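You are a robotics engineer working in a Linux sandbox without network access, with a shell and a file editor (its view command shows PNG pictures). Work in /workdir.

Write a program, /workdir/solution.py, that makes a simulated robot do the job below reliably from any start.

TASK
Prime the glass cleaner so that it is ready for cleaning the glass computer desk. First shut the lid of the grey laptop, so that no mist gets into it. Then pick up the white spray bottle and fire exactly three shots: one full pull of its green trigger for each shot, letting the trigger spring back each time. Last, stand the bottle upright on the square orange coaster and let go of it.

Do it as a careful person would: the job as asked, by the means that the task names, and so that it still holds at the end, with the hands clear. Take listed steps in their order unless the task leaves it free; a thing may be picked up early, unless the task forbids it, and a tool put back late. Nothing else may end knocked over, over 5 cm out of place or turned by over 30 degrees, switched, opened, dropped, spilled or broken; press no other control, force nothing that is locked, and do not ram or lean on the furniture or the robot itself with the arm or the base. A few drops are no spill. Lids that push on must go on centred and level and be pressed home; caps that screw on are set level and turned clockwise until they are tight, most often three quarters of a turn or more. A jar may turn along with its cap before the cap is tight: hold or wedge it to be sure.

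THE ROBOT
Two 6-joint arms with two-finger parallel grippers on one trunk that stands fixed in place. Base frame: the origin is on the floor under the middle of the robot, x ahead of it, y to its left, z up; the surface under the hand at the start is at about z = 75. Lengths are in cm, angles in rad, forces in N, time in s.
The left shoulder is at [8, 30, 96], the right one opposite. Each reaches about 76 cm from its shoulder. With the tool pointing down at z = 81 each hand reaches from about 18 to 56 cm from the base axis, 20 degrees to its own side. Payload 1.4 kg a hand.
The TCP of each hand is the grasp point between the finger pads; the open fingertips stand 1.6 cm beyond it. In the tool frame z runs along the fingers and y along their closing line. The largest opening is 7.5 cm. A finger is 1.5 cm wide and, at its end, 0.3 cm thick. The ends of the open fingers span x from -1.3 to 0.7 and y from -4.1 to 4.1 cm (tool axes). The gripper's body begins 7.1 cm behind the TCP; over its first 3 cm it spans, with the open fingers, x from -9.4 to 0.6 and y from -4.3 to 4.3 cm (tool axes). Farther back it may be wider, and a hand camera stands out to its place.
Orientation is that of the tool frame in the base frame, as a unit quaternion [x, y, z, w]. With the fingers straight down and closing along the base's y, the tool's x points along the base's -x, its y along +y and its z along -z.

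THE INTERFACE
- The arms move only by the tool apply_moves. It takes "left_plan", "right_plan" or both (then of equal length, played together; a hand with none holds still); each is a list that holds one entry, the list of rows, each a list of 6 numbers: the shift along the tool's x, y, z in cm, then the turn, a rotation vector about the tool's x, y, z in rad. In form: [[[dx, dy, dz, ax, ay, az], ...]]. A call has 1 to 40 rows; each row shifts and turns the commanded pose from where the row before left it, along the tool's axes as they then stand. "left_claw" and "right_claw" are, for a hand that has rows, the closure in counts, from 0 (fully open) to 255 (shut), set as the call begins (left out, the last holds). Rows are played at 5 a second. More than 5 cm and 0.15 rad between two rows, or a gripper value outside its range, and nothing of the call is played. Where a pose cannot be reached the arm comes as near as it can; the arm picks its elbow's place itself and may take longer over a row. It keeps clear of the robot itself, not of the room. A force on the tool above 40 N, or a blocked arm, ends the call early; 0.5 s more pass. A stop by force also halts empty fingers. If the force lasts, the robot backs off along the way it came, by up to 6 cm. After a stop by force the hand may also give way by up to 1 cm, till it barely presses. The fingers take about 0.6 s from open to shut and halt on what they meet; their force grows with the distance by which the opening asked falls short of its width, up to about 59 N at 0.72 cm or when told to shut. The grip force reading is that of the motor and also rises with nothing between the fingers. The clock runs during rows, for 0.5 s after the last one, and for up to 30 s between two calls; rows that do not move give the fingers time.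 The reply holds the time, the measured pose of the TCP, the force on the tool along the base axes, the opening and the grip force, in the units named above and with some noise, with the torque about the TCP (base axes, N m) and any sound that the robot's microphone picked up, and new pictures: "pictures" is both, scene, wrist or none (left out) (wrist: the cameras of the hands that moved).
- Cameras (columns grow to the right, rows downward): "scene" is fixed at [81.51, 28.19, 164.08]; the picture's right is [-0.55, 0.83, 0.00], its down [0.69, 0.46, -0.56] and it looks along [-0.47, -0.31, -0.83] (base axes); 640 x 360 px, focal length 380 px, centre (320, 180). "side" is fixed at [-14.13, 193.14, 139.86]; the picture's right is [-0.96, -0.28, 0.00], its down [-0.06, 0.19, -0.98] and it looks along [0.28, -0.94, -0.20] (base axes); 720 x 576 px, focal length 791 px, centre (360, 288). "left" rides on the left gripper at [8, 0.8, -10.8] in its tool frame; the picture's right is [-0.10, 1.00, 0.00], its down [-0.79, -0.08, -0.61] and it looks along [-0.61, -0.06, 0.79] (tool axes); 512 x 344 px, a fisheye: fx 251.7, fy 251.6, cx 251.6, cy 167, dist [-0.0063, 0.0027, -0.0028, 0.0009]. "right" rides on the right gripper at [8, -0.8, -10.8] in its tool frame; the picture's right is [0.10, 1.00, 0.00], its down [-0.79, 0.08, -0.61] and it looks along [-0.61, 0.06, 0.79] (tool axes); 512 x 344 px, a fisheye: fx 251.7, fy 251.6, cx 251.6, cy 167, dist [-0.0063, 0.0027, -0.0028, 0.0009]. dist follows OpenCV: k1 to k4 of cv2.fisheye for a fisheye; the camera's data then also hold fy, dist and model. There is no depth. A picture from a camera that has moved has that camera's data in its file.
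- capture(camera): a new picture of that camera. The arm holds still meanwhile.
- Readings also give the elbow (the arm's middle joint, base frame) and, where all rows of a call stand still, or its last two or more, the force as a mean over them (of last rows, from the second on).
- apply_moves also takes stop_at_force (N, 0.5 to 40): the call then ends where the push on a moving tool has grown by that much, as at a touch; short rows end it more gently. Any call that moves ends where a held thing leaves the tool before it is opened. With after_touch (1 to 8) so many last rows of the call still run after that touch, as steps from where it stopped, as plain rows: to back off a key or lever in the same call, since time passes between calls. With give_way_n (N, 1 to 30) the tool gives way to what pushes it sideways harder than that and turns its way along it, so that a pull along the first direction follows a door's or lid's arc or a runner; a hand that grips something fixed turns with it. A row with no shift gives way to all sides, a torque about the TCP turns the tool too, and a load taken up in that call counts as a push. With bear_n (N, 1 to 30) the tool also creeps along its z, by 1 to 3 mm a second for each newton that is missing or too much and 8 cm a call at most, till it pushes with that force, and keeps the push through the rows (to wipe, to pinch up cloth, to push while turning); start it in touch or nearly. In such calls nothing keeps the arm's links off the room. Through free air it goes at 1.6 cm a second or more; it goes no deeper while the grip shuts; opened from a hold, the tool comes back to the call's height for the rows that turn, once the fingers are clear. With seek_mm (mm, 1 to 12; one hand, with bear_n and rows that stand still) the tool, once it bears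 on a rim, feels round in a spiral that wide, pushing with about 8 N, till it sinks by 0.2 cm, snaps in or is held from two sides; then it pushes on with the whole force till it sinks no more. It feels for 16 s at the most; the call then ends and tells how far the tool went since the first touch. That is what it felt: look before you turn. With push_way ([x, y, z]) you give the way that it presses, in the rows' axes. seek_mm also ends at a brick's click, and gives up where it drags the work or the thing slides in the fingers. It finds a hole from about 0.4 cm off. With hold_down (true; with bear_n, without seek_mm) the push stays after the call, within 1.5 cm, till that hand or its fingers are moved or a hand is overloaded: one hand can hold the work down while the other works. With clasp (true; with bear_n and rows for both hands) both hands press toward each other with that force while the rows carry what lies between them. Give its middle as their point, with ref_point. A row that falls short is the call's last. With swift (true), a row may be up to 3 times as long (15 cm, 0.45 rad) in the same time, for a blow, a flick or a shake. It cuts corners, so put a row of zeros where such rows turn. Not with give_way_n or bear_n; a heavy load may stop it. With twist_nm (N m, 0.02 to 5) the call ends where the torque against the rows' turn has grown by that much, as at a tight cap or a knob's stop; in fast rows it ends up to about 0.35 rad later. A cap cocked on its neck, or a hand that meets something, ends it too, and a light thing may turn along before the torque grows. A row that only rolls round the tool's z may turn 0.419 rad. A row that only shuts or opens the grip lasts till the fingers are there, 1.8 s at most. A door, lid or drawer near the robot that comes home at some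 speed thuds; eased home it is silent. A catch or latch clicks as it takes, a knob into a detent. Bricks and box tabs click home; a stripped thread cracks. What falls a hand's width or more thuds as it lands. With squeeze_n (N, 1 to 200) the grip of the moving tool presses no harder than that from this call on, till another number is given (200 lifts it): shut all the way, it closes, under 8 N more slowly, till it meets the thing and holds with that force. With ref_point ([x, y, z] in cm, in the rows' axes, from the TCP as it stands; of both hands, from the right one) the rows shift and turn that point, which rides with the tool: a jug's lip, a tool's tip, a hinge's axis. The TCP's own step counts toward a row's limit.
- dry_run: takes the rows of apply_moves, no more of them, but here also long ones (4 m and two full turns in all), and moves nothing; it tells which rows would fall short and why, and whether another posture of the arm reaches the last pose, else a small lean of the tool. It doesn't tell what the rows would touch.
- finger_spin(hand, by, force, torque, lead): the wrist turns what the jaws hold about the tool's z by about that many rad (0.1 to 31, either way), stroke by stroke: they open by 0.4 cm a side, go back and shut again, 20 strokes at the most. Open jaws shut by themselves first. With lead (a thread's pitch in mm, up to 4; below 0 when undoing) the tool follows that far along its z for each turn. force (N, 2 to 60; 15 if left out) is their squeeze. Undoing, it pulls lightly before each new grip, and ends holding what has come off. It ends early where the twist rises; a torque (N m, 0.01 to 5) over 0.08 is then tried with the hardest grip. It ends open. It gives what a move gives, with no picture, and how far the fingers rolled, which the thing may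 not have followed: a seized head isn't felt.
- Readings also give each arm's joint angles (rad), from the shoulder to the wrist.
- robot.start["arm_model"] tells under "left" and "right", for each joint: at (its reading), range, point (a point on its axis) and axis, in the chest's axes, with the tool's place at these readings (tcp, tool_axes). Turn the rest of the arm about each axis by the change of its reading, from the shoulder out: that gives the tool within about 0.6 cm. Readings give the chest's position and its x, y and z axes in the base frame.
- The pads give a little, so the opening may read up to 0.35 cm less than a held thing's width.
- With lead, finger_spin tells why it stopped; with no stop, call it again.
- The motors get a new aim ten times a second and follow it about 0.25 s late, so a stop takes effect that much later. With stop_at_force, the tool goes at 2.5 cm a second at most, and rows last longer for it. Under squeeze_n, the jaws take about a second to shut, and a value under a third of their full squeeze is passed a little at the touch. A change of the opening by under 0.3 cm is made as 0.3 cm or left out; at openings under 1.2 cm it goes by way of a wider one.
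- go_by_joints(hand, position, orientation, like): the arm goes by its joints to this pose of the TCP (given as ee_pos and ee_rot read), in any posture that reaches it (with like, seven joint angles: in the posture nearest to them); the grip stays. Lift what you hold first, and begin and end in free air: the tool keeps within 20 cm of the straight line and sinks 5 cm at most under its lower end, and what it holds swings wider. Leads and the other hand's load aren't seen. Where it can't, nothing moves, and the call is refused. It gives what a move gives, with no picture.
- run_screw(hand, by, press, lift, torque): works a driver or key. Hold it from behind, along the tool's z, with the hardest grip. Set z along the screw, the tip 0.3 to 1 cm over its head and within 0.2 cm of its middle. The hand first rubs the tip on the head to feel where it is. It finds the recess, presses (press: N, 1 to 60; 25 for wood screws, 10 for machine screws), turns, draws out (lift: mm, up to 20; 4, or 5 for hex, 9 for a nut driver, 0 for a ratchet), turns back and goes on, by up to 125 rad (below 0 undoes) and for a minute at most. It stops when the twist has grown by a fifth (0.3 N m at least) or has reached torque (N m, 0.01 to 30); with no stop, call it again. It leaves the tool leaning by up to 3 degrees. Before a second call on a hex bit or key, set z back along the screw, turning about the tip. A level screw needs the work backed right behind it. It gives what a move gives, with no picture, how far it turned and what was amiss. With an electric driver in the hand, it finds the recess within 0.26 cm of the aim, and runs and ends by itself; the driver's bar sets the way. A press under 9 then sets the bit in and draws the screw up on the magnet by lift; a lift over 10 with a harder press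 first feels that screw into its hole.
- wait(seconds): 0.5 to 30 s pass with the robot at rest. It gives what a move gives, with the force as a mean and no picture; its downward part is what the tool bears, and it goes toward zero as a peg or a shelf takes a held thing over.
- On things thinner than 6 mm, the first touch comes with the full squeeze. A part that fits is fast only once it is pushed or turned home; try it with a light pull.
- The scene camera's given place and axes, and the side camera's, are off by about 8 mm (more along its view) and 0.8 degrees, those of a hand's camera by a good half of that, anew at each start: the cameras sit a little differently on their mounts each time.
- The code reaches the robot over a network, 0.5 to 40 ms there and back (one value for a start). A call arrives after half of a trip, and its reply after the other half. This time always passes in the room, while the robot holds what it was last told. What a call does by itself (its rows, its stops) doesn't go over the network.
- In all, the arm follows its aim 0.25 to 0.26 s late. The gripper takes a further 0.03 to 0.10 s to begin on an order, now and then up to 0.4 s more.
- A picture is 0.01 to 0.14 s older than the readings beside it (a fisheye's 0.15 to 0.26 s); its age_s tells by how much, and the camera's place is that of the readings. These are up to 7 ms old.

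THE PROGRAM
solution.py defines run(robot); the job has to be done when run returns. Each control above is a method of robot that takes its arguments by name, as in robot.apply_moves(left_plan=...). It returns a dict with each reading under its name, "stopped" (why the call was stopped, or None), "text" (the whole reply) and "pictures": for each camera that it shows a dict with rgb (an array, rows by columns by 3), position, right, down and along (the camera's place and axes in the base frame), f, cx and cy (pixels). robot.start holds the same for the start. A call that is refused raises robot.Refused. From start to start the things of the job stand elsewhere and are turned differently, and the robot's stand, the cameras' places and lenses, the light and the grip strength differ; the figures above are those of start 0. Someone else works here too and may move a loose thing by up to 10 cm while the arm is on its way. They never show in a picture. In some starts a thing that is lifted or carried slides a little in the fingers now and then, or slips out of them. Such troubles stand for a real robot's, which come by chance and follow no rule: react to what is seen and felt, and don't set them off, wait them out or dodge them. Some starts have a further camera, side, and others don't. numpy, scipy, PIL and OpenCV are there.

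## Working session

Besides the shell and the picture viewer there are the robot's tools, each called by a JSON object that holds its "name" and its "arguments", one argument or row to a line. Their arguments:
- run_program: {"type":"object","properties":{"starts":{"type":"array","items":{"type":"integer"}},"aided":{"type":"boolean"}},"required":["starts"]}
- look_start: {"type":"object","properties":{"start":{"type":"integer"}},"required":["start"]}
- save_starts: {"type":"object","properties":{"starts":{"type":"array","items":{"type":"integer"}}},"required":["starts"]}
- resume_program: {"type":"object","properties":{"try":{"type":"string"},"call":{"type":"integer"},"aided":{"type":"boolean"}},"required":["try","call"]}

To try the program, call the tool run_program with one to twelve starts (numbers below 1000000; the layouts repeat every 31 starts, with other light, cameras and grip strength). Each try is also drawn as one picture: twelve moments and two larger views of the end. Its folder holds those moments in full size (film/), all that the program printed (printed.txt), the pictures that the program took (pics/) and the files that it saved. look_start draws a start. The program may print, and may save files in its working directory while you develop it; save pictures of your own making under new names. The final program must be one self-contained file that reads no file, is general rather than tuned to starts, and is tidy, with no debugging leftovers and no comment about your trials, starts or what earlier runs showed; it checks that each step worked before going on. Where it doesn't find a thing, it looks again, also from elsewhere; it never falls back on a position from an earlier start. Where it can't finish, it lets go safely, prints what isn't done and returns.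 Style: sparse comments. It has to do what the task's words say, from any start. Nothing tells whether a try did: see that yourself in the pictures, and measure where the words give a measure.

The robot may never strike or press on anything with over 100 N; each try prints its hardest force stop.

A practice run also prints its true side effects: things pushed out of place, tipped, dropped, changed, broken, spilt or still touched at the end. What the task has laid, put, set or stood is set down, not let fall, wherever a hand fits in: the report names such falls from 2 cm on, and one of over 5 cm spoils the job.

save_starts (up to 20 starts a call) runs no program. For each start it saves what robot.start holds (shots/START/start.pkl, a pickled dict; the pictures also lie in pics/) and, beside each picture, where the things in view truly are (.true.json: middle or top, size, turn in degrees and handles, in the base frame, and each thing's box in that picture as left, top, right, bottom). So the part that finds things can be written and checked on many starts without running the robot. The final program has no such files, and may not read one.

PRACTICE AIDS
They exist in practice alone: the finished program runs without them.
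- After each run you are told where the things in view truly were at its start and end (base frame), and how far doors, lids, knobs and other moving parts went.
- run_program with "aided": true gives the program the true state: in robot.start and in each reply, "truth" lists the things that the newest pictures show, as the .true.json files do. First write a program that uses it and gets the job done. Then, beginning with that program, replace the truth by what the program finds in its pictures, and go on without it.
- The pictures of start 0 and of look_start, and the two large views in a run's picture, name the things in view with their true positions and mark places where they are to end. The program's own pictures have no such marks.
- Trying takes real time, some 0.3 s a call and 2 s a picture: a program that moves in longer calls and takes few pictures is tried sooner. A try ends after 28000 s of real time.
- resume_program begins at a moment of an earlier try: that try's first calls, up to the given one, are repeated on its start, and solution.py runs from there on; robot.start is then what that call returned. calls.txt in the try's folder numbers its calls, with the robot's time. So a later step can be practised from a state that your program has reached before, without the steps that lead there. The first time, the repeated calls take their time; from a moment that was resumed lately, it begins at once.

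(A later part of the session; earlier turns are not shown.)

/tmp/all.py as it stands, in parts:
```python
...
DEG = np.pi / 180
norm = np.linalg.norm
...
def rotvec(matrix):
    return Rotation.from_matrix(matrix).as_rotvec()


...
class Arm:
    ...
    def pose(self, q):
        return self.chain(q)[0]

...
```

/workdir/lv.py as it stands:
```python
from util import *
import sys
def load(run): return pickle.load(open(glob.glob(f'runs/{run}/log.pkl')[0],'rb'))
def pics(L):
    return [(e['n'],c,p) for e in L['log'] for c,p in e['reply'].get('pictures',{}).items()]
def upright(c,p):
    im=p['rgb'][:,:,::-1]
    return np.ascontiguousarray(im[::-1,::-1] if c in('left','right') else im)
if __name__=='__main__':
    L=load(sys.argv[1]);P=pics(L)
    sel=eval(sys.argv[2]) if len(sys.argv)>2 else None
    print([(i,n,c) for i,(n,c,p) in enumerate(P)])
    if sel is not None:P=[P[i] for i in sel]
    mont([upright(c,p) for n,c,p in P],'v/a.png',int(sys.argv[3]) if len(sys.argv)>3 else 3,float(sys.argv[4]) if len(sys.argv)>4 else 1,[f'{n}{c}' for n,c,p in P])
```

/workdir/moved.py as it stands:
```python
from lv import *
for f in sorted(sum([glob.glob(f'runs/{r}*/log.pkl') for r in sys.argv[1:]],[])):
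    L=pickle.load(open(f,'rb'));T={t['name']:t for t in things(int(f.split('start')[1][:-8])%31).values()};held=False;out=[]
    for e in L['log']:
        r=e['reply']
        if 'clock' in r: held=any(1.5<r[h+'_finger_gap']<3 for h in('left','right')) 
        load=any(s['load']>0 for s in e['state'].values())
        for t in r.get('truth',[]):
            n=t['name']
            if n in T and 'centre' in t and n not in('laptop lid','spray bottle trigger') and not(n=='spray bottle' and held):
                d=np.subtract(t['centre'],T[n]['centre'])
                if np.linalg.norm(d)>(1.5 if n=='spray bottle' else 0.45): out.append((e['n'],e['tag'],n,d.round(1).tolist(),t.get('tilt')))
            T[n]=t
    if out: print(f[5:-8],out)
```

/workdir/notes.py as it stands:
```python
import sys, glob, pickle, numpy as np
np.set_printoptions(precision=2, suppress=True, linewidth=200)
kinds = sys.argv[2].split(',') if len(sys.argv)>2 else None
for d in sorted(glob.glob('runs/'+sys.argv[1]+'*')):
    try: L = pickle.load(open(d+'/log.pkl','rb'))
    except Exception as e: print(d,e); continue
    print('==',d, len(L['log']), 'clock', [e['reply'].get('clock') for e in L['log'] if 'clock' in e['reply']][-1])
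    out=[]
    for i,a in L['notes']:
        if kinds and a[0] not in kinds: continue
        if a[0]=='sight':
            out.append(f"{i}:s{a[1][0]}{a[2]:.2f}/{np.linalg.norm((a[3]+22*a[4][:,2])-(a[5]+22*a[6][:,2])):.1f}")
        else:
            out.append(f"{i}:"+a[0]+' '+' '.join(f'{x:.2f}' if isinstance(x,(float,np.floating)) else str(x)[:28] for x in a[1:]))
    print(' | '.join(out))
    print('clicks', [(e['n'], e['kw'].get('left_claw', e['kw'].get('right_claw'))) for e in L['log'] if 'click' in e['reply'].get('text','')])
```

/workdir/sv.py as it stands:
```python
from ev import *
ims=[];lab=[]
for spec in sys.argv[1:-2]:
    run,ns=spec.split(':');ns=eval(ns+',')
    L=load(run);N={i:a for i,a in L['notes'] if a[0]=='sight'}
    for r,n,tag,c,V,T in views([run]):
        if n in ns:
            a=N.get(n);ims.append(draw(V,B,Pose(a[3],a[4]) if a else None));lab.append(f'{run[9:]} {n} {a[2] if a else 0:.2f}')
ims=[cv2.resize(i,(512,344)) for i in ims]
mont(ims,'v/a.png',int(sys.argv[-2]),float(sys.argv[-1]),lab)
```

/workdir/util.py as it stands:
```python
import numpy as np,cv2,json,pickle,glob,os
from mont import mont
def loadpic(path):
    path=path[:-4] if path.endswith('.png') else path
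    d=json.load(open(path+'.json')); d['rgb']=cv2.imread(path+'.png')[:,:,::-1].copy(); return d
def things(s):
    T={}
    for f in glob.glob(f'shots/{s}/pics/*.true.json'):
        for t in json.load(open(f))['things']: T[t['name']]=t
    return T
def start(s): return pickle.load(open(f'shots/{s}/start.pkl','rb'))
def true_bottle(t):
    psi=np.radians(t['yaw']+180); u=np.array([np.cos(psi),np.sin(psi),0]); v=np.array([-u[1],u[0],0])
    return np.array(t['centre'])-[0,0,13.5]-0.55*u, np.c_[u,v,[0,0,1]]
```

{"name": "run_program", "arguments": {
  "starts": [15,24,22,18,26,28,29,30],
  "aided": true
}}

```text
start 15: the program ran to its end; ended at 529 s after 316 calls; force stops 0; side effects: none; picture: runs/013_start15/film.png
truly, at the start (base frame, cm): laptop lid middle [74.7, 14.7, 90.0], turned to 60.0 degrees (shut 0.0, open 115.0); spray bottle middle [51.7, -15.2, 88.5], turned -101.0 degrees; spray bottle trigger middle [52.4, -11.6, 97.5], turned to -0.0 degrees (shut 0.0, open 20.0); band coaster middle [46.7, 16.4, 75.2], turned 28.0 degrees; keyboard middle [39.0, 24.5, 66.9], turned -89.0 degrees; keyboard tray middle [41.8, 18.0, 65.2], slid to 21.0 (shut 0.0, open 24.0); computer mouse middle [37.5, -5.5, 67.5], turned -70.0 degrees; desk sign middle [63.5, 51.0, 78.1], turned -94.0 degrees; laptop stand middle [68.0, 14.5, 76.5], turned -90.0 degrees; laptop middle [69.0, 14.7, 78.9], turned -90.0 degrees; monitor middle [68.0, -51.0, 96.2], turned -137.0 degrees; monitor power button middle [48.5, -66.8, 84.6], slid to -0.0 (shut 0.0, open 0.2); note block middle [71.0, -11.0, 77.0], turned -93.0 degrees; mobile phone middle [74.0, -13.0, 79.4], turned -75.0 degrees; glasses case middle [5.0, -53.0, 76.9], turned -90.0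 degrees
truly, at the end (base frame, cm): laptop lid middle [69.0, 14.7, 80.3], turned to -0.0 degrees (shut 0.0, open 115.0); spray bottle middle [43.8, -15.3, 88.5], turned -173.0 degrees; spray bottle trigger middle [47.4, -14.8, 97.5], turned to -0.0 degrees (shut 0.0, open 20.0); band coaster middle [46.7, 16.4, 75.2], turned 28.0 degrees; monitor power button middle [48.5, -66.8, 84.6], slid to -0.0 (shut 0.0, open 0.2); monitor middle [68.0, -51.0, 96.2], turned -137.0 degrees; glasses case middle [5.0, -53.0, 76.9], turned -90.0 degrees; keyboard middle [39.0, 24.5, 66.9], turned -89.0 degrees
truly, parts that move: laptop lid turns from 0 (shut) to 115 (open) degrees: 60 at the start, -0 to 60 on the way, -0 at the end; spray bottle trigger turns from 0 (shut) to 20 (open) degrees: -0 at the start, -0 to -0 on the way, -0 at the end; keyboard tray slides from 0 (shut) to 240 (open) mm: 210 at the start, 210 to 210 on the way, 210 at the end; monitor power button slides from 0 (shut) to 2 (open) mm: -0 at the start, -0 to -0 on the way, -0 at the end; computer disc tray slides from 0 (shut) to 135 (open) mm: 0 at the start, 0 to 0 on the way, 0 at the end
   # 57 [] stopped in row 8 (right hand): the held thing left the tool; the commanded pose is now the measured one []
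Setback: the right arm stopped early (stopped in row 8 (right hand): the held thing left the tool; the commanded pose is now the measured one).
Setback: I do not see the bottle where it was.
Setback: I do not see the bottle where it was.
Setback: I do not see the bottle where it was.
Setback: I do not see the bottle where it was.
   # 267 [] stopped in row 8 (right hand): the held thing left the tool; the commanded pose is now the measured one []
Setback: the right arm stopped early (stopped in row 8 (right hand): the held thing left the tool; the commanded pose is now the measured one).
Setback: I do not see the bottle where it was.
Not done: 0 of 3 shots are fired; the bottle is not on the coaster.

start 24: the program ran to its end; ended at 220 s after 124 calls; force stops 0; side effects: none; picture: runs/013_start24/film.png
truly, at the start (base frame, cm): laptop lid middle [64.7, 14.7, 90.0], turned to 60.0 degrees (shut 0.0, open 115.0); spray bottle middle [34.4, -9.9, 88.5], turned -174.0 degrees; spray bottle trigger middle [38.1, -9.5, 97.5], turned to -0.0 degrees (shut 0.0, open 20.0); band coaster middle [35.2, 4.4, 75.2], turned -141.0 degrees; keyboard middle [29.0, 24.5, 66.9], turned -89.0 degrees; laptop middle [59.0, 14.7, 78.9], turned -90.0 degrees; laptop stand middle [58.0, 14.5, 76.5], turned -90.0 degrees; keyboard tray middle [31.8, 18.0, 65.2], slid to 21.0 (shut 0.0, open 24.0); desk sign middle [53.5, 51.0, 78.1], turned -94.0 degrees; monitor middle [58.0, -51.0, 96.2], turned -137.0 degrees; note block middle [61.0, -11.0, 77.0], turned -93.0 degrees; mobile phone middle [64.0, -13.0, 79.4], turned -75.0 degrees; computer mouse middle [27.5, -5.5, 67.5], turned -70.0 degrees; computer middle [71.5, 47.5, 88.1], turned 0.0 degrees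; headphones middle [71.5, 48.0, 104.4], turned -20.0 degrees
truly, at the end (base frame, cm): laptop lid middle [59.1, 14.7, 80.3], turned to -0.0 degrees (shut 0.0, open 115.0); spray bottle middle [35.2, 4.5, 88.9], turned -130.0 degrees; spray bottle trigger middle [37.5, 7.3, 97.9], turned to -0.0 degrees (shut 0.0, open 20.0); band coaster middle [35.2, 4.4, 75.2], turned -141.0 degrees; monitor middle [58.0, -51.0, 96.2], turned -137.0 degrees; monitor power button middle [38.5, -66.8, 84.6], slid to -0.0 (shut 0.0, open 0.2); desk sign middle [53.5, 51.0, 78.1], turned -94.0 degrees; headphones middle [71.5, 48.0, 104.4], turned -20.0 degrees; computer disc tray middle [71.5, 37.5, 95.3], slid to 0.0 (shut 0.0, open 13.5); keyboard middle [29.0, 24.5, 66.9], turned -89.0 degrees
truly, parts that move: laptop lid turns from 0 (shut) to 115 (open) degrees: 60 at the start, -0 to 60 on the way, -0 at the end; spray bottle trigger turns from 0 (shut) to 20 (open) degrees: -0 at the start, -0 to 20 on the way, -0 at the end; keyboard tray slides from 0 (shut) to 240 (open) mm: 210 at the start, 210 to 210 on the way, 210 at the end; looper clear footswitch slides from 0 (shut) to 4 (open) mm: -0 at the start, -0 to -0 on the way, -0 at the end; monitor power button slides from 0 (shut) to 2 (open) mm: -0 at the start, -0 to -0 on the way, -0 at the end; computer disc tray slides from 0 (shut) to 135 (open) mm: 0 at the start, 0 to 0 on the way, 0 at the end
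Done.

start 22: the program ran to its end; ended at 227 s after 132 calls; force stops 0; side effects: none; picture: runs/013_start22/film.png
truly, at the start (base frame, cm): laptop lid middle [69.7, 14.7, 90.0], turned to 60.0 degrees (shut 0.0, open 115.0); spray bottle middle [45.2, -14.3, 88.5], turned 129.0 degrees; spray bottle trigger middle [47.5, -17.1, 97.5], turned to -0.0 degrees (shut 0.0, open 20.0); band coaster middle [41.8, 9.7, 75.2], turned -142.0 degrees; keyboard middle [34.0, 24.5, 66.9], turned -89.0 degrees; keyboard tray middle [36.8, 18.0, 65.2], slid to 21.0 (shut 0.0, open 24.0); desk sign middle [58.5, 51.0, 78.1], turned -94.0 degrees; laptop middle [64.0, 14.7, 78.9], turned -90.0 degrees; laptop stand middle [63.0, 14.5, 76.5], turned -90.0 degrees; monitor middle [63.0, -51.0, 96.2], turned -137.0 degrees; computer mouse middle [32.5, -5.5, 67.5], turned -70.0 degrees; note block middle [66.0, -11.0, 77.0], turned -93.0 degrees; mobile phone middle [69.0, -13.0, 79.4], turned -75.0 degrees; computer disc tray middle [76.5, 37.5, 95.3], slid to 0.0 (shut 0.0, open 13.5); computer middle [76.5, 47.5, 88.1], turned 0.0 degrees; headphones middle [76.5, 48.0, 104.4], turned -20.0 degrees
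truly, at the end (base frame, cm): laptop lid middle [64.0, 14.7, 80.3], turned to -0.0 degrees (shut 0.0, open 115.0); spray bottle middle [41.9, 10.0, 88.9], turned 160.0 degrees; spray bottle trigger middle [45.3, 8.8, 97.9], turned to -0.0 degrees (shut 0.0, open 20.0); band coaster middle [41.9, 9.7, 75.2], turned -142.0 degrees; monitor middle [63.0, -51.0, 96.2], turned -137.0 degrees; monitor power button middle [43.5, -66.8, 84.6], slid to -0.0 (shut 0.0, open 0.2)
truly, parts that move: laptop lid turns from 0 (shut) to 115 (open) degrees: 60 at the start, -0 to 60 on the way, -0 at the end; spray bottle trigger turns from 0 (shut) to 20 (open) degrees: -0 at the start, -0 to 20 on the way, -0 at the end; keyboard tray slides from 0 (shut) to 240 (open) mm: 210 at the start, 210 to 210 on the way, 210 at the end; computer disc tray slides from 0 (shut) to 135 (open) mm: 0 at the start, 0 to 0 on the way, 0 at the end; monitor power button slides from 0 (shut) to 2 (open) mm: -0 at the start, -0 to -0 on the way, -0 at the end
Done.

start 18: the program ran to its end; ended at 400 s after 226 calls; force stops 0; side effects: none; picture: runs/013_start18/film.png
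truly, at the start (base frame, cm): laptop lid middle [69.7, 14.7, 90.0], turned to 60.0 degrees (shut 0.0, open 115.0); spray bottle middle [39.9, -12.1, 88.5], turned -58.0 degrees; spray bottle trigger middle [37.9, -9.0, 97.5], turned to -0.0 degrees (shut 0.0, open 20.0); band coaster middle [42.0, 10.1, 75.2], turned 167.0 degrees; keyboard middle [34.0, 24.5, 66.9], turned -89.0 degrees; keyboard tray middle [36.8, 18.0, 65.2], slid to 21.0 (shut 0.0, open 24.0); desk sign middle [58.5, 51.0, 78.1], turned -94.0 degrees; laptop middle [64.0, 14.7, 78.9], turned -90.0 degrees; laptop stand middle [63.0, 14.5, 76.5], turned -90.0 degrees; computer mouse middle [32.5, -5.5, 67.5], turned -70.0 degrees; monitor middle [63.0, -51.0, 96.2], turned -137.0 degrees; note block middle [66.0, -11.0, 77.0], turned -93.0 degrees; mobile phone middle [69.0, -13.0, 79.4], turned -75.0 degrees; computer middle [76.5, 47.5, 88.1], turned 0.0 degrees; headphones middle [76.5, 48.0, 104.4], turned -20.0 degrees
truly, at the end (base frame, cm): laptop lid middle [64.0, 14.7, 80.3], turned to -0.0 degrees (shut 0.0, open 115.0); spray bottle middle [41.8, 9.9, 88.9], turned -140.0 degrees; spray bottle trigger middle [44.6, 12.2, 97.9], turned to -0.0 degrees (shut 0.0, open 20.0); band coaster middle [42.1, 10.2, 75.2], turned 167.0 degrees; monitor middle [63.0, -51.0, 96.2], turned -137.0 degrees; monitor power button middle [43.5, -66.8, 84.6], slid to -0.0 (shut 0.0, open 0.2); desk sign middle [58.5, 51.0, 78.1], turned -94.0 degrees
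truly, parts that move: laptop lid turns from 0 (shut) to 115 (open) degrees: 60 at the start, -0 to 60 on the way, -0 at the end; spray bottle trigger turns from 0 (shut) to 20 (open) degrees: -0 at the start, -0 to 20 on the way, -0 at the end; keyboard tray slides from 0 (shut) to 240 (open) mm: 210 at the start, 210 to 210 on the way, 210 at the end; looper clear footswitch slides from 0 (shut) to 4 (open) mm: -0 at the start, -0 to -0 on the way, -0 at the end; monitor power button slides from 0 (shut) to 2 (open) mm: -0 at the start, -0 to -0 on the way, -0 at the end; computer disc tray slides from 0 (shut) to 135 (open) mm: 0 at the start, 0 to 0 on the way, 0 at the end
   # 22 ['heard: thud'] None []
   # 137 [] stopped in row 2 (right hand): the arm was blocked; the commanded pose is now the measured one []
Setback: the right arm stopped early (stopped in row 2 (right hand): the arm was blocked; the commanded pose is now the measured one).
   # 175 [] stopped in row 1 (right hand): the arm was blocked; the commanded pose is now the measured one []
Setback: the right arm stopped early (stopped in row 1 (right hand): the arm was blocked; the commanded pose is now the measured one).
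   # 178 [] stopped in row 9 (right hand): the arm was blocked; the commanded pose is now the measured one []
   # 214 [] stopped in row 6 (right hand): the arm was blocked; the commanded pose is now the measured one []
Done.

start 26: the program ran to its end; ended at 212 s after 109 calls; force stops 0; side effects: none; picture: runs/013_start26/film.png
truly, at the start (base frame, cm): laptop lid middle [69.7, 14.7, 90.0], turned to 60.0 degrees (shut 0.0, open 115.0); spray bottle middle [41.9, -1.2, 88.5], turned -131.0 degrees; spray bottle trigger middle [44.3, 1.6, 97.5], turned to -0.0 degrees (shut 0.0, open 20.0); band coaster middle [42.5, 12.0, 75.2], turned 175.0 degrees; keyboard middle [34.0, 24.5, 66.9], turned -89.0 degrees; keyboard tray middle [36.8, 18.0, 65.2], slid to 21.0 (shut 0.0, open 24.0); laptop middle [64.0, 14.7, 78.9], turned -90.0 degrees; laptop stand middle [63.0, 14.5, 76.5], turned -90.0 degrees; desk sign middle [58.5, 51.0, 78.1], turned -94.0 degrees; monitor middle [63.0, -51.0, 96.2], turned -137.0 degrees; computer mouse middle [32.5, -5.5, 67.5], turned -70.0 degrees; note block middle [66.0, -11.0, 77.0], turned -93.0 degrees; mobile phone middle [69.0, -13.0, 79.4], turned -75.0 degrees; computer disc tray middle [76.5, 37.5, 95.3], slid to 0.0 (shut 0.0, open 13.5); computer middle [76.5, 47.5, 88.1], turned 0.0 degrees; computer eject button middle [81.5, 31.7, 92.8], slid to -0.0 (shut 0.0, open 0.2)
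truly, at the end (base frame, cm): laptop lid middle [64.0, 14.7, 80.3], turned to -0.0 degrees (shut 0.0, open 115.0); spray bottle middle [43.0, 12.8, 88.9], turned -130.0 degrees; spray bottle trigger middle [45.3, 15.6, 97.9], turned to -0.0 degrees (shut 0.0, open 20.0); band coaster middle [42.5, 12.0, 75.2], turned 175.0 degrees; monitor middle [63.0, -51.0, 96.2], turned -137.0 degrees; monitor power button middle [43.5, -66.8, 84.6], slid to -0.0 (shut 0.0, open 0.2); desk sign middle [58.5, 51.0, 78.1], turned -94.0 degrees
truly, parts that move: laptop lid turns from 0 (shut) to 115 (open) degrees: 60 at the start, -0 to 60 on the way, -0 at the end; spray bottle trigger turns from 0 (shut) to 20 (open) degrees: -0 at the start, -0 to 20 on the way, -0 at the end; keyboard tray slides from 0 (shut) to 240 (open) mm: 210 at the start, 210 to 210 on the way, 210 at the end; computer disc tray slides from 0 (shut) to 135 (open) mm: 0 at the start, 0 to 0 on the way, 0 at the end; computer eject button slides from 0 (shut) to 2 (open) mm: -0 at the start, -0 to -0 on the way, -0 at the end; monitor power button slides from 0 (shut) to 2 (open) mm: -0 at the start, -0 to -0 on the way, -0 at the end; computer power button slides from 0 (shut) to 2 (open) mm: -0 at the start, -0 to -0 on the way, -0 at the end
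Done.

start 28: the program ran to its end; ended at 322 s after 175 calls; force stops 0; side effects: none; picture: runs/013_start28/film.png
truly, at the start (base frame, cm): laptop lid middle [64.7, 9.7, 90.0], turned to 60.0 degrees (shut 0.0, open 115.0); spray bottle middle [35.5, -2.9, 88.5], turned -29.0 degrees; spray bottle trigger middle [32.3, -1.1, 97.5], turned to -0.0 degrees (shut 0.0, open 20.0); band coaster middle [36.3, 10.1, 75.2], turned 67.0 degrees; desk sign middle [53.5, 46.0, 78.1], turned -94.0 degrees; keyboard middle [29.0, 19.5, 66.9], turned -89.0 degrees; note block middle [61.0, -16.0, 77.0], turned -93.0 degrees; mobile phone middle [64.0, -18.0, 79.4], turned -75.0 degrees; laptop middle [59.0, 9.7, 78.9], turned -90.0 degrees; laptop stand middle [58.0, 9.5, 76.5], turned -90.0 degrees; keyboard tray middle [31.8, 13.0, 65.2], slid to 21.0 (shut 0.0, open 24.0); computer mouse middle [27.5, -10.5, 67.5], turned -70.0 degrees; monitor middle [58.0, -56.0, 96.2], turned -137.0 degrees; computer middle [71.5, 42.5, 88.1], turned 0.0 degrees; headphones middle [71.5, 43.0, 104.4], turned -20.0 degrees
truly, at the end (base frame, cm): laptop lid middle [59.1, 9.7, 80.3], turned to -0.0 degrees (shut 0.0, open 115.0); spray bottle middle [36.2, 10.2, 88.9], turned -120.0 degrees; spray bottle trigger middle [38.0, 13.4, 97.9], turned to -0.0 degrees (shut 0.0, open 20.0); band coaster middle [36.3, 10.1, 75.2], turned 66.0 degrees; monitor middle [58.0, -56.0, 96.2], turned -137.0 degrees; desk sign middle [53.5, 46.0, 78.1], turned -94.0 degrees; headphones middle [71.5, 43.0, 104.4], turned -20.0 degrees; monitor power button middle [38.5, -71.8, 84.6], slid to -0.0 (shut 0.0, open 0.2); computer disc tray middle [71.5, 32.5, 95.3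], slid to 0.0 (shut 0.0, open 13.5)
truly, parts that move: laptop lid turns from 0 (shut) to 115 (open) degrees: 60 at the start, -0 to 60 on the way, -0 at the end; spray bottle trigger turns from 0 (shut) to 20 (open) degrees: -0 at the start, -0 to 20 on the way, -0 at the end; keyboard tray slides from 0 (shut) to 240 (open) mm: 210 at the start, 210 to 210 on the way, 210 at the end; looper clear footswitch slides from 0 (shut) to 4 (open) mm: -0 at the start, -0 to -0 on the way, -0 at the end; monitor power button slides from 0 (shut) to 2 (open) mm: -0 at the start, -0 to -0 on the way, -0 at the end; computer disc tray slides from 0 (shut) to 135 (open) mm: 0 at the start, 0 to 0 on the way, 0 at the end; computer eject button slides from 0 (shut) to 2 (open) mm: -0 at the start, -0 to -0 on the way, -0 at the end
   # 88 [] stopped in row 8 (right hand): the held thing left the tool; the commanded pose is now the measured one []
Setback: the right arm stopped early (stopped in row 8 (right hand): the held thing left the tool; the commanded pose is now the measured one).
Done.

start 29: the program ran to its end; ended at 303 s after 164 calls; force stops 0; side effects: none; picture: runs/013_start29/film.png
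truly, at the start (base frame, cm): laptop lid middle [74.7, 14.7, 90.0], turned to 60.0 degrees (shut 0.0, open 115.0); spray bottle middle [48.4, -18.7, 88.5], turned -10.0 degrees; spray bottle trigger middle [44.7, -18.0, 97.5], turned to -0.0 degrees (shut 0.0, open 20.0); band coaster middle [46.2, -2.8, 75.2], turned -40.0 degrees; keyboard middle [39.0, 24.5, 66.9], turned -89.0 degrees; keyboard tray middle [41.8, 18.0, 65.2], slid to 21.0 (shut 0.0, open 24.0); computer mouse middle [37.5, -5.5, 67.5], turned -70.0 degrees; desk sign middle [63.5, 51.0, 78.1], turned -94.0 degrees; laptop stand middle [68.0, 14.5, 76.5], turned -90.0 degrees; laptop middle [69.0, 14.7, 78.9], turned -90.0 degrees; monitor middle [68.0, -51.0, 96.2], turned -137.0 degrees; monitor power button middle [48.5, -66.8, 84.6], slid to -0.0 (shut 0.0, open 0.2); note block middle [71.0, -11.0, 77.0], turned -93.0 degrees; mobile phone middle [74.0, -13.0, 79.4], turned -75.0 degrees; glasses case middle [5.0, -53.0, 76.9], turned -90.0 degrees
truly, at the end (base frame, cm): laptop lid middle [69.0, 14.7, 80.3], turned to -0.0 degrees (shut 0.0, open 115.0); spray bottle middle [45.8, -2.7, 88.9], turned 124.0 degrees; spray bottle trigger middle [47.8, -5.7, 97.9], turned to -0.0 degrees (shut 0.0, open 20.0); band coaster middle [46.2, -2.8, 75.2], turned -40.0 degrees; monitor power button middle [48.5, -66.8, 84.6], slid to -0.0 (shut 0.0, open 0.2); monitor middle [68.0, -51.0, 96.2], turned -137.0 degrees; glasses case middle [5.0, -53.0, 76.9], turned -90.0 degrees
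truly, parts that move: laptop lid turns from 0 (shut) to 115 (open) degrees: 60 at the start, -0 to 60 on the way, -0 at the end; spray bottle trigger turns from 0 (shut) to 20 (open) degrees: -0 at the start, -0 to 20 on the way, -0 at the end; keyboard tray slides from 0 (shut) to 240 (open) mm: 210 at the start, 210 to 210 on the way, 210 at the end; monitor power button slides from 0 (shut) to 2 (open) mm: -0 at the start, -0 to -0 on the way, -0 at the end; computer disc tray slides from 0 (shut) to 135 (open) mm: 0 at the start, 0 to 0 on the way, 0 at the end
Done.

start 30: the program ran to its end; ended at 392 s after 216 calls; force stops 0; side effects: none; picture: runs/013_start30/film.png
truly, at the start (base frame, cm): laptop lid middle [74.7, 14.7, 90.0], turned to 60.0 degrees (shut 0.0, open 115.0); spray bottle middle [50.7, -18.6, 88.5], turned 110.0 degrees; spray bottle trigger middle [51.9, -22.1, 97.5], turned to -0.0 degrees (shut 0.0, open 20.0); band coaster middle [47.8, 19.2, 75.2], turned 89.0 degrees; keyboard middle [39.0, 24.5, 66.9], turned -89.0 degrees; keyboard tray middle [41.8, 18.0, 65.2], slid to 21.0 (shut 0.0, open 24.0); computer mouse middle [37.5, -5.5, 67.5], turned -70.0 degrees; desk sign middle [63.5, 51.0, 78.1], turned -94.0 degrees; laptop stand middle [68.0, 14.5, 76.5], turned -90.0 degrees; laptop middle [69.0, 14.7, 78.9], turned -90.0 degrees; monitor middle [68.0, -51.0, 96.2], turned -137.0 degrees; monitor power button middle [48.5, -66.8, 84.6], slid to -0.0 (shut 0.0, open 0.2); note block middle [71.0, -11.0, 77.0], turned -93.0 degrees; mobile phone middle [74.0, -13.0, 79.4], turned -75.0 degrees; computer disc tray middle [81.5, 37.5, 95.3], slid to 0.0 (shut 0.0, open 13.5); glasses case middle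 [5.0, -53.0, 76.9], turned -90.0 degrees
truly, at the end (base frame, cm): laptop lid middle [69.0, 14.7, 80.3], turned to -0.0 degrees (shut 0.0, open 115.0); spray bottle middle [48.2, 19.2, 88.9], turned 164.0 degrees; spray bottle trigger middle [51.7, 18.2, 97.9], turned to -0.0 degrees (shut 0.0, open 20.0); band coaster middle [47.8, 19.2, 75.2], turned 89.0 degrees; monitor power button middle [48.5, -66.8, 84.6], slid to -0.0 (shut 0.0, open 0.2); monitor middle [68.0, -51.0, 96.2], turned -137.0 degrees; glasses case middle [5.0, -53.0, 76.9], turned -90.0 degrees
truly, parts that move: laptop lid turns from 0 (shut) to 115 (open) degrees: 60 at the start, -0 to 60 on the way, -0 at the end; spray bottle trigger turns from 0 (shut) to 20 (open) degrees: -0 at the start, -0 to 20 on the way, -0 at the end; keyboard tray slides from 0 (shut) to 240 (open) mm: 210 at the start, 210 to 210 on the way, 210 at the end; monitor power button slides from 0 (shut) to 2 (open) mm: -0 at the start, -0 to -0 on the way, -0 at the end; computer disc tray slides from 0 (shut) to 135 (open) mm: 0 at the start, 0 to 0 on the way, 0 at the end; computer power button slides from 0 (shut) to 2 (open) mm: -0 at the start, -0 to -0 on the way, -0 at the end; computer eject button slides from 0 (shut) to 2 (open) mm: -0 at the start, -0 to -0 on the way, -0 at the end
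   # 22 ['heard: thud'] None []
   # 51 [] stopped in row 9 (left hand): the arm was blocked; the commanded pose is now the measured one []
Setback: the left arm stopped early (stopped in row 9 (left hand): the arm was blocked; the commanded pose is now the measured one).
   # 83 [] stopped in row 1 (left hand): the arm was blocked; the commanded pose is now the measured one []
Setback: the left arm stopped early (stopped in row 1 (left hand): the arm was blocked; the commanded pose is now the measured one).
   # 124 [] stopped in row 1 (left hand): the arm was blocked; the commanded pose is now the measured one []
Setback: the left arm stopped early (stopped in row 1 (left hand): the arm was blocked; the commanded pose is now the measured one).
Done.
```

```bash
cd /workdir && python notes.py 013_start15 sight,slid,grasp | cut -c1-2300; python moved.py 013; python notes.py 013 lid,shut,down | grep -v clicks | paste - - | cut -c1-220
```

```text
== runs/013_start15 316 clock 529.3
36:grasp 0.36 right 0.22 left | 39:sr0.58/1.2 | 42:sr0.58/0.3 | 47:sr0.59/0.3 | 54:sr0.55/0.3 | 56:sr0.56/0.2 | 66:grasp 0.32 right 0.22 left | 69:sr0.58/1.2 | 72:sr0.62/0.3 | 81:sr0.53/0.2 | 84:sr0.55/0.1 | 86:sr0.56/0.1 | 93:sr0.57/0.1 | 93:slid [-0.02  0.08 -0.09] | 98:sr0.45/0.3 | 98:slid [ 0.03 -0.03 -0.3 ] | 101:sl0.29/4.4 | 102:sl0.30/4.4 | 118:grasp 0.40 right -1.00 right | 121:sr0.61/1.1 | 124:sr0.46/0.6 | 127:sr0.44/0.6 | 130:sr0.46/0.6 | 132:sr0.48/0.0 | 137:sr0.46/0.1 | 137:slid [-0.06  0.04 -0.01] | 140:sr0.45/0.1 | 140:slid [-0.01 -0.07 -0.02] | 143:sl0.25/4.1 | 144:sl0.24/4.2 | 160:grasp 0.40 right -1.00 right | 163:sr0.62/1.1 | 166:sr0.41/0.6 | 171:sr0.44/0.3 | 176:sr0.41/0.3 | 178:sr0.48/0.1 | 183:sr0.42/0.3 | 183:slid [-0.23  0.03  0.14] | 188:sr0.41/0.1 | 188:slid [0.05 0.01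 0.05] | 191:sl0.24/3.6 | 192:sl0.27/3.6 | 208:grasp 0.40 right -1.00 right | 211:sr0.58/1.0 | 214:sr0.40/0.7 | 217:sr0.41/0.3 | 220:sr0.42/0.2 | 222:sr0.47/0.1 | 227:sr0.42/0.3 | 227:slid [-0.25  0.03  0.13] | 232:sr0.46/0.1 | 232:slid [-0.06 -0.06 -0.01] | 235:sl0.27/3.6 | 236:sl0.28/3.6 | 252:grasp 0.40 right -1.00 right | 255:sr0.60/1.0 | 258:sr0.44/0.6 | 261:sr0.41/0.1 | 264:sr0.42/0.1 | 266:sr0.47/0.0 | 276:grasp 0.40 right -1.00 right | 279:sr0.62/1.1 | 282:sr0.43/0.6 | 285:sr0.44/0.5 | 288:sr0.44/0.5 | 290:sr0.49/0.1 | 295:sr0.45/0.1 | 295:slid [-0.03  0.03  0.05] | 298:sr0.46/0.1 | 298:slid [-0.05 -0.01  0.08] | 301:sl0.21/3.9 | 302:sl0.23/3.9
clicks []
013_start15 [(57, 'take', 'spray bottle', [-1.4, -0.8, 0.0], 1), (267, 'take', 'spray bottle', [-1.9, -0.7, 0.0], 0)]
013_start28 [(88, 'take', 'spray bottle', [-1.3, -1.2, 0.0], 1)]
== runs/013_start15 316 clock 529.3	24:lid [-16.79  -0.19   3.33] 6.00 | 32:shut 0.12 | 111:down 0.30 | 153:down 0.21 | 201:down 0.31 | 245:down 0.35 | 311:down 0.26
== runs/013_start18 226 clock 399.8	24:lid [-17.71  -0.     1.69] 7.50 | 32:shut 0.08 | 66:down 0.49 | 143:down 1.39 | 182:down 0.25 | 218:down -0.15
== runs/013_start22 132 clock 227.3	24:lid [-18.29  -0.     1.22] 7.00 | 32:shut 0.17 | 122:down -0.41 | 124:down -0.01
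== runs/013_start24 124 clock 219.6	24:lid [-17.57   0.09   2.25] 7.50 | 32:shut 0.18 | 116:down 0.54
== runs/013_start26 109 clock 211.9	24:lid [-17.5    0.15   1.98] 7.50 | 32:shut 0.22 | 101:down 0.51
== runs/013_start28 175 clock 321.9	24:lid [-17.58  -0.1    2.38] 7.50 | 32:shut 0.18 | 66:down 0.02 | 167:down 0.50
== runs/013_start29 164 clock 303.4	24:lid [-17.29   0.17   1.86] 5.50 | 32:shut 0.17 | 65:down 0.77 | 154:down -0.47 | 156:down 0.01
== runs/013_start30 216 clock 391.5	24:lid [-17.11   0.07   2.44] 6.00 | 32:shut 0.14 | 57:down 0.17 | 89:down 0.17 | 130:down 0.15 | 208:down 0.08
```

```bash
cd /workdir && python sv.py 013_start15:101,143,191,301 013_start18:102,103,104,105,106,107 3 0.8; python - <<'EOF'
from lv import *
for run,a,b,h in (('013_start15',55,59,'right'),('013_start15',265,269,'right'),('013_start28',86,90,'right'),('013_start30',49,56,'left'),('013_start30',79,86,'left'),('013_start18',132,139,'right'),('013_start18',171,177,'right')):
  L=load(run);print(run)
  for e in L['log'][a:b]:
    r=e['reply'];T={t['name']:t for t in r.get('truth',[])};b=T.get('spray bottle',{})
    if 'clock' in r:
        A=Arm if 0 else None
        print('  ',e['n'],e['call'][:5],r.get('clock'),r.get(h+'_ee_pos'),r.get(h+'_finger_gap'),r[h+'_grip_force'],b.get('foot_top_z'),b.get('centre'),b.get('tilt'),(r['stopped'] or '')[8:17])
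EOF
```

```text
013_start15
   57 apply 121.6 [52.75, -14.81, 105.73] 0.0 41.9 [75.0, 102.0] [50.5, -16.0, 88.5] 1 in row 8 
   58 go_by 122.4 [52.87, -14.71, 105.74] 0.0 41.8 [75.0, 102.0] [50.3, -16.0, 88.5] 0 
   59 go_by 123.1 [52.87, -14.71, 105.73] 0.0 41.3 [75.0, 102.0] [50.3, -16.0, 88.5] 0 
013_start15
   267 apply 452.9 [44.92, -15.22, 106.23] 0.0 41.4 [75.0, 102.0] [42.3, -16.0, 88.5] 0 in row 8 
   268 go_by 453.6 [44.89, -15.14, 106.25] 0.0 41.3 [75.0, 102.0] [42.3, -16.0, 88.5] 0 
   269 go_by 454.4 [44.9, -15.14, 106.26] 0.0 41.9 [75.0, 102.0] [42.3, -16.0, 88.5] 0 
013_start28
   88 apply 180.5 [33.91, -2.06, 106.97] 0.0 42.4 [75.0, 102.0] [32.5, -3.7, 88.5] 1 in row 8 
   89 go_by 181.3 [34.13, -2.03, 107.06] 0.0 42.6 [75.0, 102.0] [32.6, -3.7, 88.5] 0 
   90 go_by 182.0 [34.13, -2.03, 107.05] 0.0 42.0 [75.0, 102.0] [32.6, -3.7, 88.5] 0 
013_start30
   51 apply 122.0 [49.93, -17.85, 101.53] 2.36 49.9 [74.7, 103.0] [49.3, -16.5, 88.8] 7 in row 9 
   52 go_by 122.8 [50.02, -17.86, 101.71] 2.39 49.8 [74.7, 103.0] [49.3, -16.6, 88.8] 7 
   53 go_by 123.5 [50.05, -17.82, 101.75] 2.39 50.3 [74.7, 103.0] [49.3, -16.6, 88.8] 7 
   54 apply 126.5 [49.76, -17.55, 101.62] 2.39 49.7 [74.9, 102.1] [49.7, -17.3, 88.5] 1 
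   55 wait 127.5 [49.76, -17.55, 101.62] 2.39 50.2 [74.9, 102.1] [49.7, -17.3, 88.5] 1 
   56 apply 130.2 [49.55, -17.63, 101.18] 2.39 50.0 [75.0, 102.1] [49.7, -17.3, 88.5] 1 
013_start30
   81 apply 177.5 [49.27, -17.35, 104.11] 2.39 50.1 [77.1, 104.5] [48.9, -16.7, 90.8] 2 
   82 wait 178.5 [49.27, -17.35, 104.11] 2.39 49.7 [77.1, 104.6] [48.9, -16.7, 90.8] 2 
   83 apply 179.7 [48.63, -16.73, 101.74] 2.36 50.0 [74.7, 103.0] [47.8, -15.0, 88.8] 7 in row 1 
   84 go_by 180.5 [48.93, -16.87, 101.85] 2.39 50.2 [74.8, 102.9] [48.2, -15.4, 88.8] 6 
   85 go_by 181.2 [48.9, -16.9, 101.9] 2.39 49.9 [74.8, 102.9] [48.2, -15.4, 88.8] 6 
   86 apply 184.3 [48.79, -16.73, 101.84] 2.39 50.2 [75.0, 102.0] [48.7, -16.3, 88.5] 0 
013_start18
   133 apply 259.7 [40.46, 10.81, 103.58] 2.39 50.0 [76.3, 104.0] [42.4, 9.3, 90.1] 6 
   134 wait 260.7 [40.46, 10.82, 103.59] 2.39 49.8 [76.3, 104.0] [42.4, 9.4, 90.1] 6 
   137 apply 263.6 [38.73, 11.0, 102.18] 2.39 50.2 [75.1, 103.1] [40.5, 9.2, 89.1] 7 in row 2 
   138 go_by 264.3 [38.9, 11.0, 102.49] 2.39 49.9 [75.1, 103.2] [40.5, 9.2, 89.1] 7 
   139 go_by 265.0 [38.87, 10.99, 102.53] 2.39 50.3 [75.1, 103.2] [40.5, 9.2, 89.1] 7 
013_start18
   173 apply 318.3 [40.82, 10.32, 104.68] 2.39 50.2 [77.1, 104.3] [42.0, 9.7, 90.7] 1 
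   174 wait 319.3 [40.81, 10.32, 104.7] 2.39 49.9 [77.2, 104.4] [42.0, 9.7, 90.8] 1 
   175 apply 320.6 [40.35, 9.8, 102.78] 2.39 50.1 [75.2, 103.1] [41.0, 8.5, 89.2] 5 in row 1 
   176 go_by 321.3 [40.41, 10.0, 103.03] 2.39 49.6 [75.3, 103.2] [41.1, 8.7, 89.2] 5 
   177 go_by 322.1 [40.43, 10.05, 103.13] 2.39 49.8 [75.4, 103.3] [41.2, 8.8, 89.3] 5 
```

View /workdir/v/a.png

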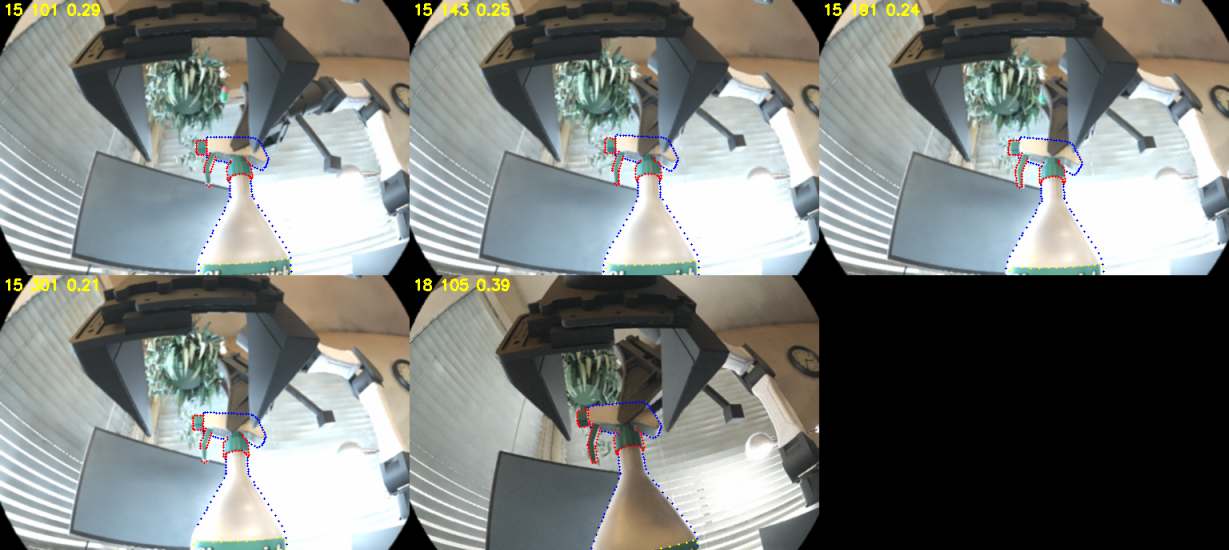

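```bash
cd /workdir && cat > t29.py <<'EOF'
from ev import *
rows=[]
for f in sorted(glob.glob('runs/01[0123]*/log.pkl')):
    if '010_start1/' in f: continue
    L=pickle.load(open(f,'rb'));A={h:Arm(L['start'],h) for h in('left','right')};prev={h:None for h in A}
    for e in L['log']:
        r=e['reply']
        if 'clock' not in r: continue
        for h in A:
            s=e['state'][h];q=np.array(r[h+'_joint angles'])[Arm.JOINTS]
            if prev[h] is not None and np.abs(prev[h][0]-s['aim']).max()>1e-9 and prev[h][3]>0.9 and e['call']=='apply_moves':
                a0,a,m=A[h].pose(prev[h][0]),A[h].pose(s['aim']),A[h].pose(prev[h][1])
                st=(r['stopped'] or '');st=st[8:16] if 'blocked' in st else ''
                if norm(a0.p-m.p)>6.5 or st: rows.append((norm(a0.p-m.p),norm(rotvec(a0.axes.T@m.axes))/DEG,norm(a.p-m.p),norm(rotvec(a.axes.T@m.axes))/DEG,np.abs(s['aim']-prev[h][1]).max()/DEG,norm(a.p-a0.p),r['clock']-prev[h][2],f[5:8]+':'+f[14:-8],e['n'],st))
            prev[h]=(s['aim'],q,r['clock'],s['load'])
rows.sort(reverse=True)
for r in rows: print('lag0 %.1f %.1f  lag1 %.1f %.1f j%.1f step %.1f dt %.1f'%r[:7],*r[7:])
EOF
python t29.py
```

```text
lag0 8.9 15.3  lag1 9.5 16.1 j8.7 step 0.6 dt 1.2 013:30 124 in row 1
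lag0 8.8 14.3  lag1 7.4 14.6 j11.9 step 1.6 dt 3.2 012:19 75 
lag0 8.5 12.8  lag1 10.0 12.0 j11.6 step 1.6 dt 1.8 012:6 38 
lag0 8.5 14.3  lag1 14.4 34.9 j45.4 step 14.6 dt 5.0 013:22 65 
lag0 8.4 14.4  lag1 0.4 0.8 j2.1 step 8.7 dt 2.9 012:19 76 
lag0 8.3 13.8  lag1 9.7 14.5 j6.2 step 1.6 dt 1.1 012:19 72 
lag0 8.3 13.2  lag1 0.6 0.6 j2.4 step 8.9 dt 2.7 013:30 88 
lag0 8.3 15.7  lag1 8.7 16.2 j9.6 step 0.4 dt 0.7 013:29 105 
lag0 7.9 12.8  lag1 0.8 1.1 j3.4 step 8.7 dt 2.7 013:30 56 
lag0 7.9 13.2  lag1 5.7 12.4 j10.9 step 2.5 dt 3.3 010:23 72 
lag0 7.9 13.8  lag1 9.8 16.2 j8.5 step 1.9 dt 0.8 013:22 62 
lag0 7.9 15.2  lag1 6.4 13.3 j8.3 step 1.4 dt 0.7 013:29 107 
lag0 7.8 14.2  lag1 0.7 0.5 j1.7 step 8.5 dt 2.8 013:30 129 
lag0 7.7 12.7  lag1 9.1 14.9 j9.5 step 1.5 dt 1.2 013:30 83 in row 1
lag0 7.7 14.1  lag1 5.8 13.1 j11.9 step 2.1 dt 2.8 012:6 107 
lag0 7.7 14.0  lag1 5.5 13.7 j14.0 step 2.3 dt 3.6 013:29 151 
lag0 7.6 12.8  lag1 7.6 14.6 j10.4 step 0.7 dt 1.1 012:6 39 
lag0 7.6 12.8  lag1 5.8 12.3 j10.9 step 2.0 dt 3.7 011:1 100 in row 6
lag0 7.6 12.7  lag1 6.9 11.4 j6.0 step 2.0 dt 2.9 013:18 137 in row 2
lag0 7.4 12.5  lag1 1.3 0.9 j1.7 step 8.7 dt 3.1 011:1 103 
lag0 7.4 13.1  lag1 30.4 23.9 j51.3 step 32.5 dt 7.3 012:6 41 
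lag0 7.4 14.2  lag1 3.9 13.8 j17.9 step 4.0 dt 2.8 013:15 108 
lag0 7.4 13.2  lag1 7.9 13.9 j8.0 step 0.5 dt 1.3 013:18 175 in row 1
lag0 7.4 12.7  lag1 4.6 11.4 j10.9 step 3.2 dt 3.5 013:28 164 
lag0 7.4 13.3  lag1 4.7 43.8 j42.2 step 3.5 dt 9.2 013:18 58 
lag0 7.3 13.5  lag1 7.1 31.8 j32.1 step 1.7 dt 4.3 013:26 56 
lag0 7.3 13.0  lag1 9.3 16.1 j8.6 step 2.1 dt 0.8 013:30 122 
lag0 7.3 11.2  lag1 8.1 19.0 j26.9 step 0.9 dt 3.1 013:30 86 
lag0 7.2 12.8  lag1 8.7 14.3 j5.8 step 1.6 dt 0.7 013:28 160 
lag0 7.2 13.0  lag1 6.2 13.3 j11.2 step 1.1 dt 3.4 012:18 144 in row 5
lag0 7.2 12.3  lag1 6.7 11.2 j6.2 step 0.6 dt 1.0 012:10 73 
lag0 7.2 12.6  lag1 6.9 12.5 j7.2 step 0.5 dt 1.0 012:19 68 
lag0 7.2 14.1  lag1 7.3 16.5 j7.9 step 2.3 dt 2.3 013:29 101 
lag0 7.2 14.0  lag1 0.9 0.4 j2.4 step 8.0 dt 2.7 013:29 153 
lag0 7.1 11.9  lag1 13.7 43.8 j49.6 step 13.2 dt 5.7 013:30 120 
lag0 7.1 10.8  lag1 7.8 18.6 j24.1 step 0.8 dt 3.0 013:30 54 
lag0 7.1 12.7  lag1 7.2 13.4 j11.3 step 1.4 dt 2.9 012:19 71 
lag0 7.1 12.4  lag1 8.8 11.6 j8.4 step 1.8 dt 1.7 012:18 136 
lag0 7.1 13.4  lag1 8.2 15.8 j10.4 step 1.2 dt 0.9 013:15 96 
lag0 7.0 11.4  lag1 8.5 10.5 j11.8 step 1.6 dt 1.8 012:22 48 
lag0 7.0 13.9  lag1 9.0 16.7 j9.4 step 2.0 dt 0.8 013:29 103 
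lag0 6.9 13.6  lag1 16.9 53.0 j48.7 step 15.0 dt 5.9 013:29 147 
lag0 6.9 12.2  lag1 7.6 21.3 j22.0 step 0.9 dt 3.4 013:30 127 
lag0 6.9 12.1  lag1 0.8 0.4 j3.0 step 7.5 dt 2.9 013:18 181 
lag0 6.9 12.7  lag1 4.9 12.4 j12.1 step 2.3 dt 3.1 010:5 184 
lag0 6.9 12.3  lag1 6.4 12.4 j8.8 step 1.5 dt 2.2 013:18 173 
lag0 6.8 11.7  lag1 6.1 12.3 j10.0 step 0.8 dt 3.2 012:25 101 
lag0 6.8 11.7  lag1 5.3 12.3 j11.5 step 1.6 dt 3.9 013:26 98 
lag0 6.8 11.7  lag1 5.1 11.5 j10.6 step 1.9 dt 3.2 012:10 76 
lag0 6.8 12.5  lag1 7.0 12.7 j9.6 step 2.8 dt 2.6 012:18 141 
lag0 6.8 11.8  lag1 6.9 11.8 j5.9 step 1.1 dt 2.6 012:25 98 
lag0 6.8 11.8  lag1 0.7 0.5 j2.2 step 7.4 dt 2.7 013:26 100 
lag0 6.8 11.8  lag1 6.3 11.2 j6.2 step 0.6 dt 0.9 012:25 95 
lag0 6.8 11.9  lag1 6.2 11.7 j7.6 step 0.8 dt 1.4 012:18 89 in row 2
lag0 6.8 12.1  lag1 7.9 14.5 j7.8 step 1.1 dt 0.7 013:26 53 
lag0 6.7 13.7  lag1 15.9 17.4 j19.4 step 13.8 dt 3.5 012:6 104 
lag0 6.7 11.5  lag1 6.1 14.1 j13.2 step 0.6 dt 1.4 013:18 140 
lag0 6.7 11.8  lag1 0.3 1.2 j1.9 step 6.6 dt 3.1 012:18 147 
lag0 6.7 11.6  lag1 0.6 0.7 j2.3 step 7.1 dt 2.9 013:18 217 
lag0 6.7 13.7  lag1 1.5 1.3 j2.0 step 8.1 dt 2.7 013:15 110 
lag0 6.6 13.2  lag1 7.2 16.0 j11.0 step 0.9 dt 1.3 012:6 74 
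lag0 6.6 11.5  lag1 23.8 83.7 j88.0 step 23.4 dt 9.3 012:6 72 
lag0 6.6 12.4  lag1 4.9 11.3 j9.7 step 1.9 dt 3.1 012:22 88 
lag0 6.6 13.0  lag1 1.6 0.7 j2.2 step 8.1 dt 3.0 012:6 108 
lag0 6.6 12.0  lag1 8.1 15.2 j9.7 step 1.5 dt 1.0 013:18 55 
lag0 6.6 11.6  lag1 7.4 13.6 j8.2 step 0.9 dt 0.7 013:18 167 
lag0 6.6 12.3  lag1 6.5 12.2 j7.9 step 0.8 dt 1.9 010:5 181 
lag0 6.6 11.7  lag1 7.3 13.7 j8.9 step 0.9 dt 1.2 012:18 137 
lag0 6.6 12.8  lag1 6.7 15.5 j7.6 step 2.2 dt 2.5 012:6 73 
lag0 6.6 12.0  lag1 7.4 12.9 j5.7 step 1.0 dt 0.9 012:21 41 
lag0 6.6 12.5  lag1 7.4 14.1 j7.2 step 0.9 dt 0.7 013:15 230 
lag0 6.5 12.5  lag1 7.3 13.0 j8.1 step 1.3 dt 2.4 012:22 85 
lag0 6.5 12.6  lag1 6.7 14.4 j9.6 step 0.4 dt 1.1 012:7 38 
lag0 6.5 12.7  lag1 2.9 10.9 j15.5 step 5.0 dt 3.1 013:15 242 
lag0 6.5 11.7  lag1 5.9 13.0 j11.2 step 1.1 dt 1.7 013:18 210 
lag0 6.5 12.2  lag1 4.9 11.5 j10.2 step 1.9 dt 3.0 012:11 70 
lag0 6.5 12.7  lag1 3.5 70.8 j66.2 step 3.2 dt 12.0 013:28 58 
lag0 6.5 10.7  lag1 7.0 12.9 j8.2 step 0.6 dt 1.8 012:18 114 in row 4
lag0 6.5 11.7  lag1 5.0 11.8 j11.1 step 1.6 dt 3.4 013:18 214 in row 6
lag0 6.4 11.4  lag1 7.0 17.4 j17.1 step 0.7 dt 2.8 013:18 178 in row 9
```

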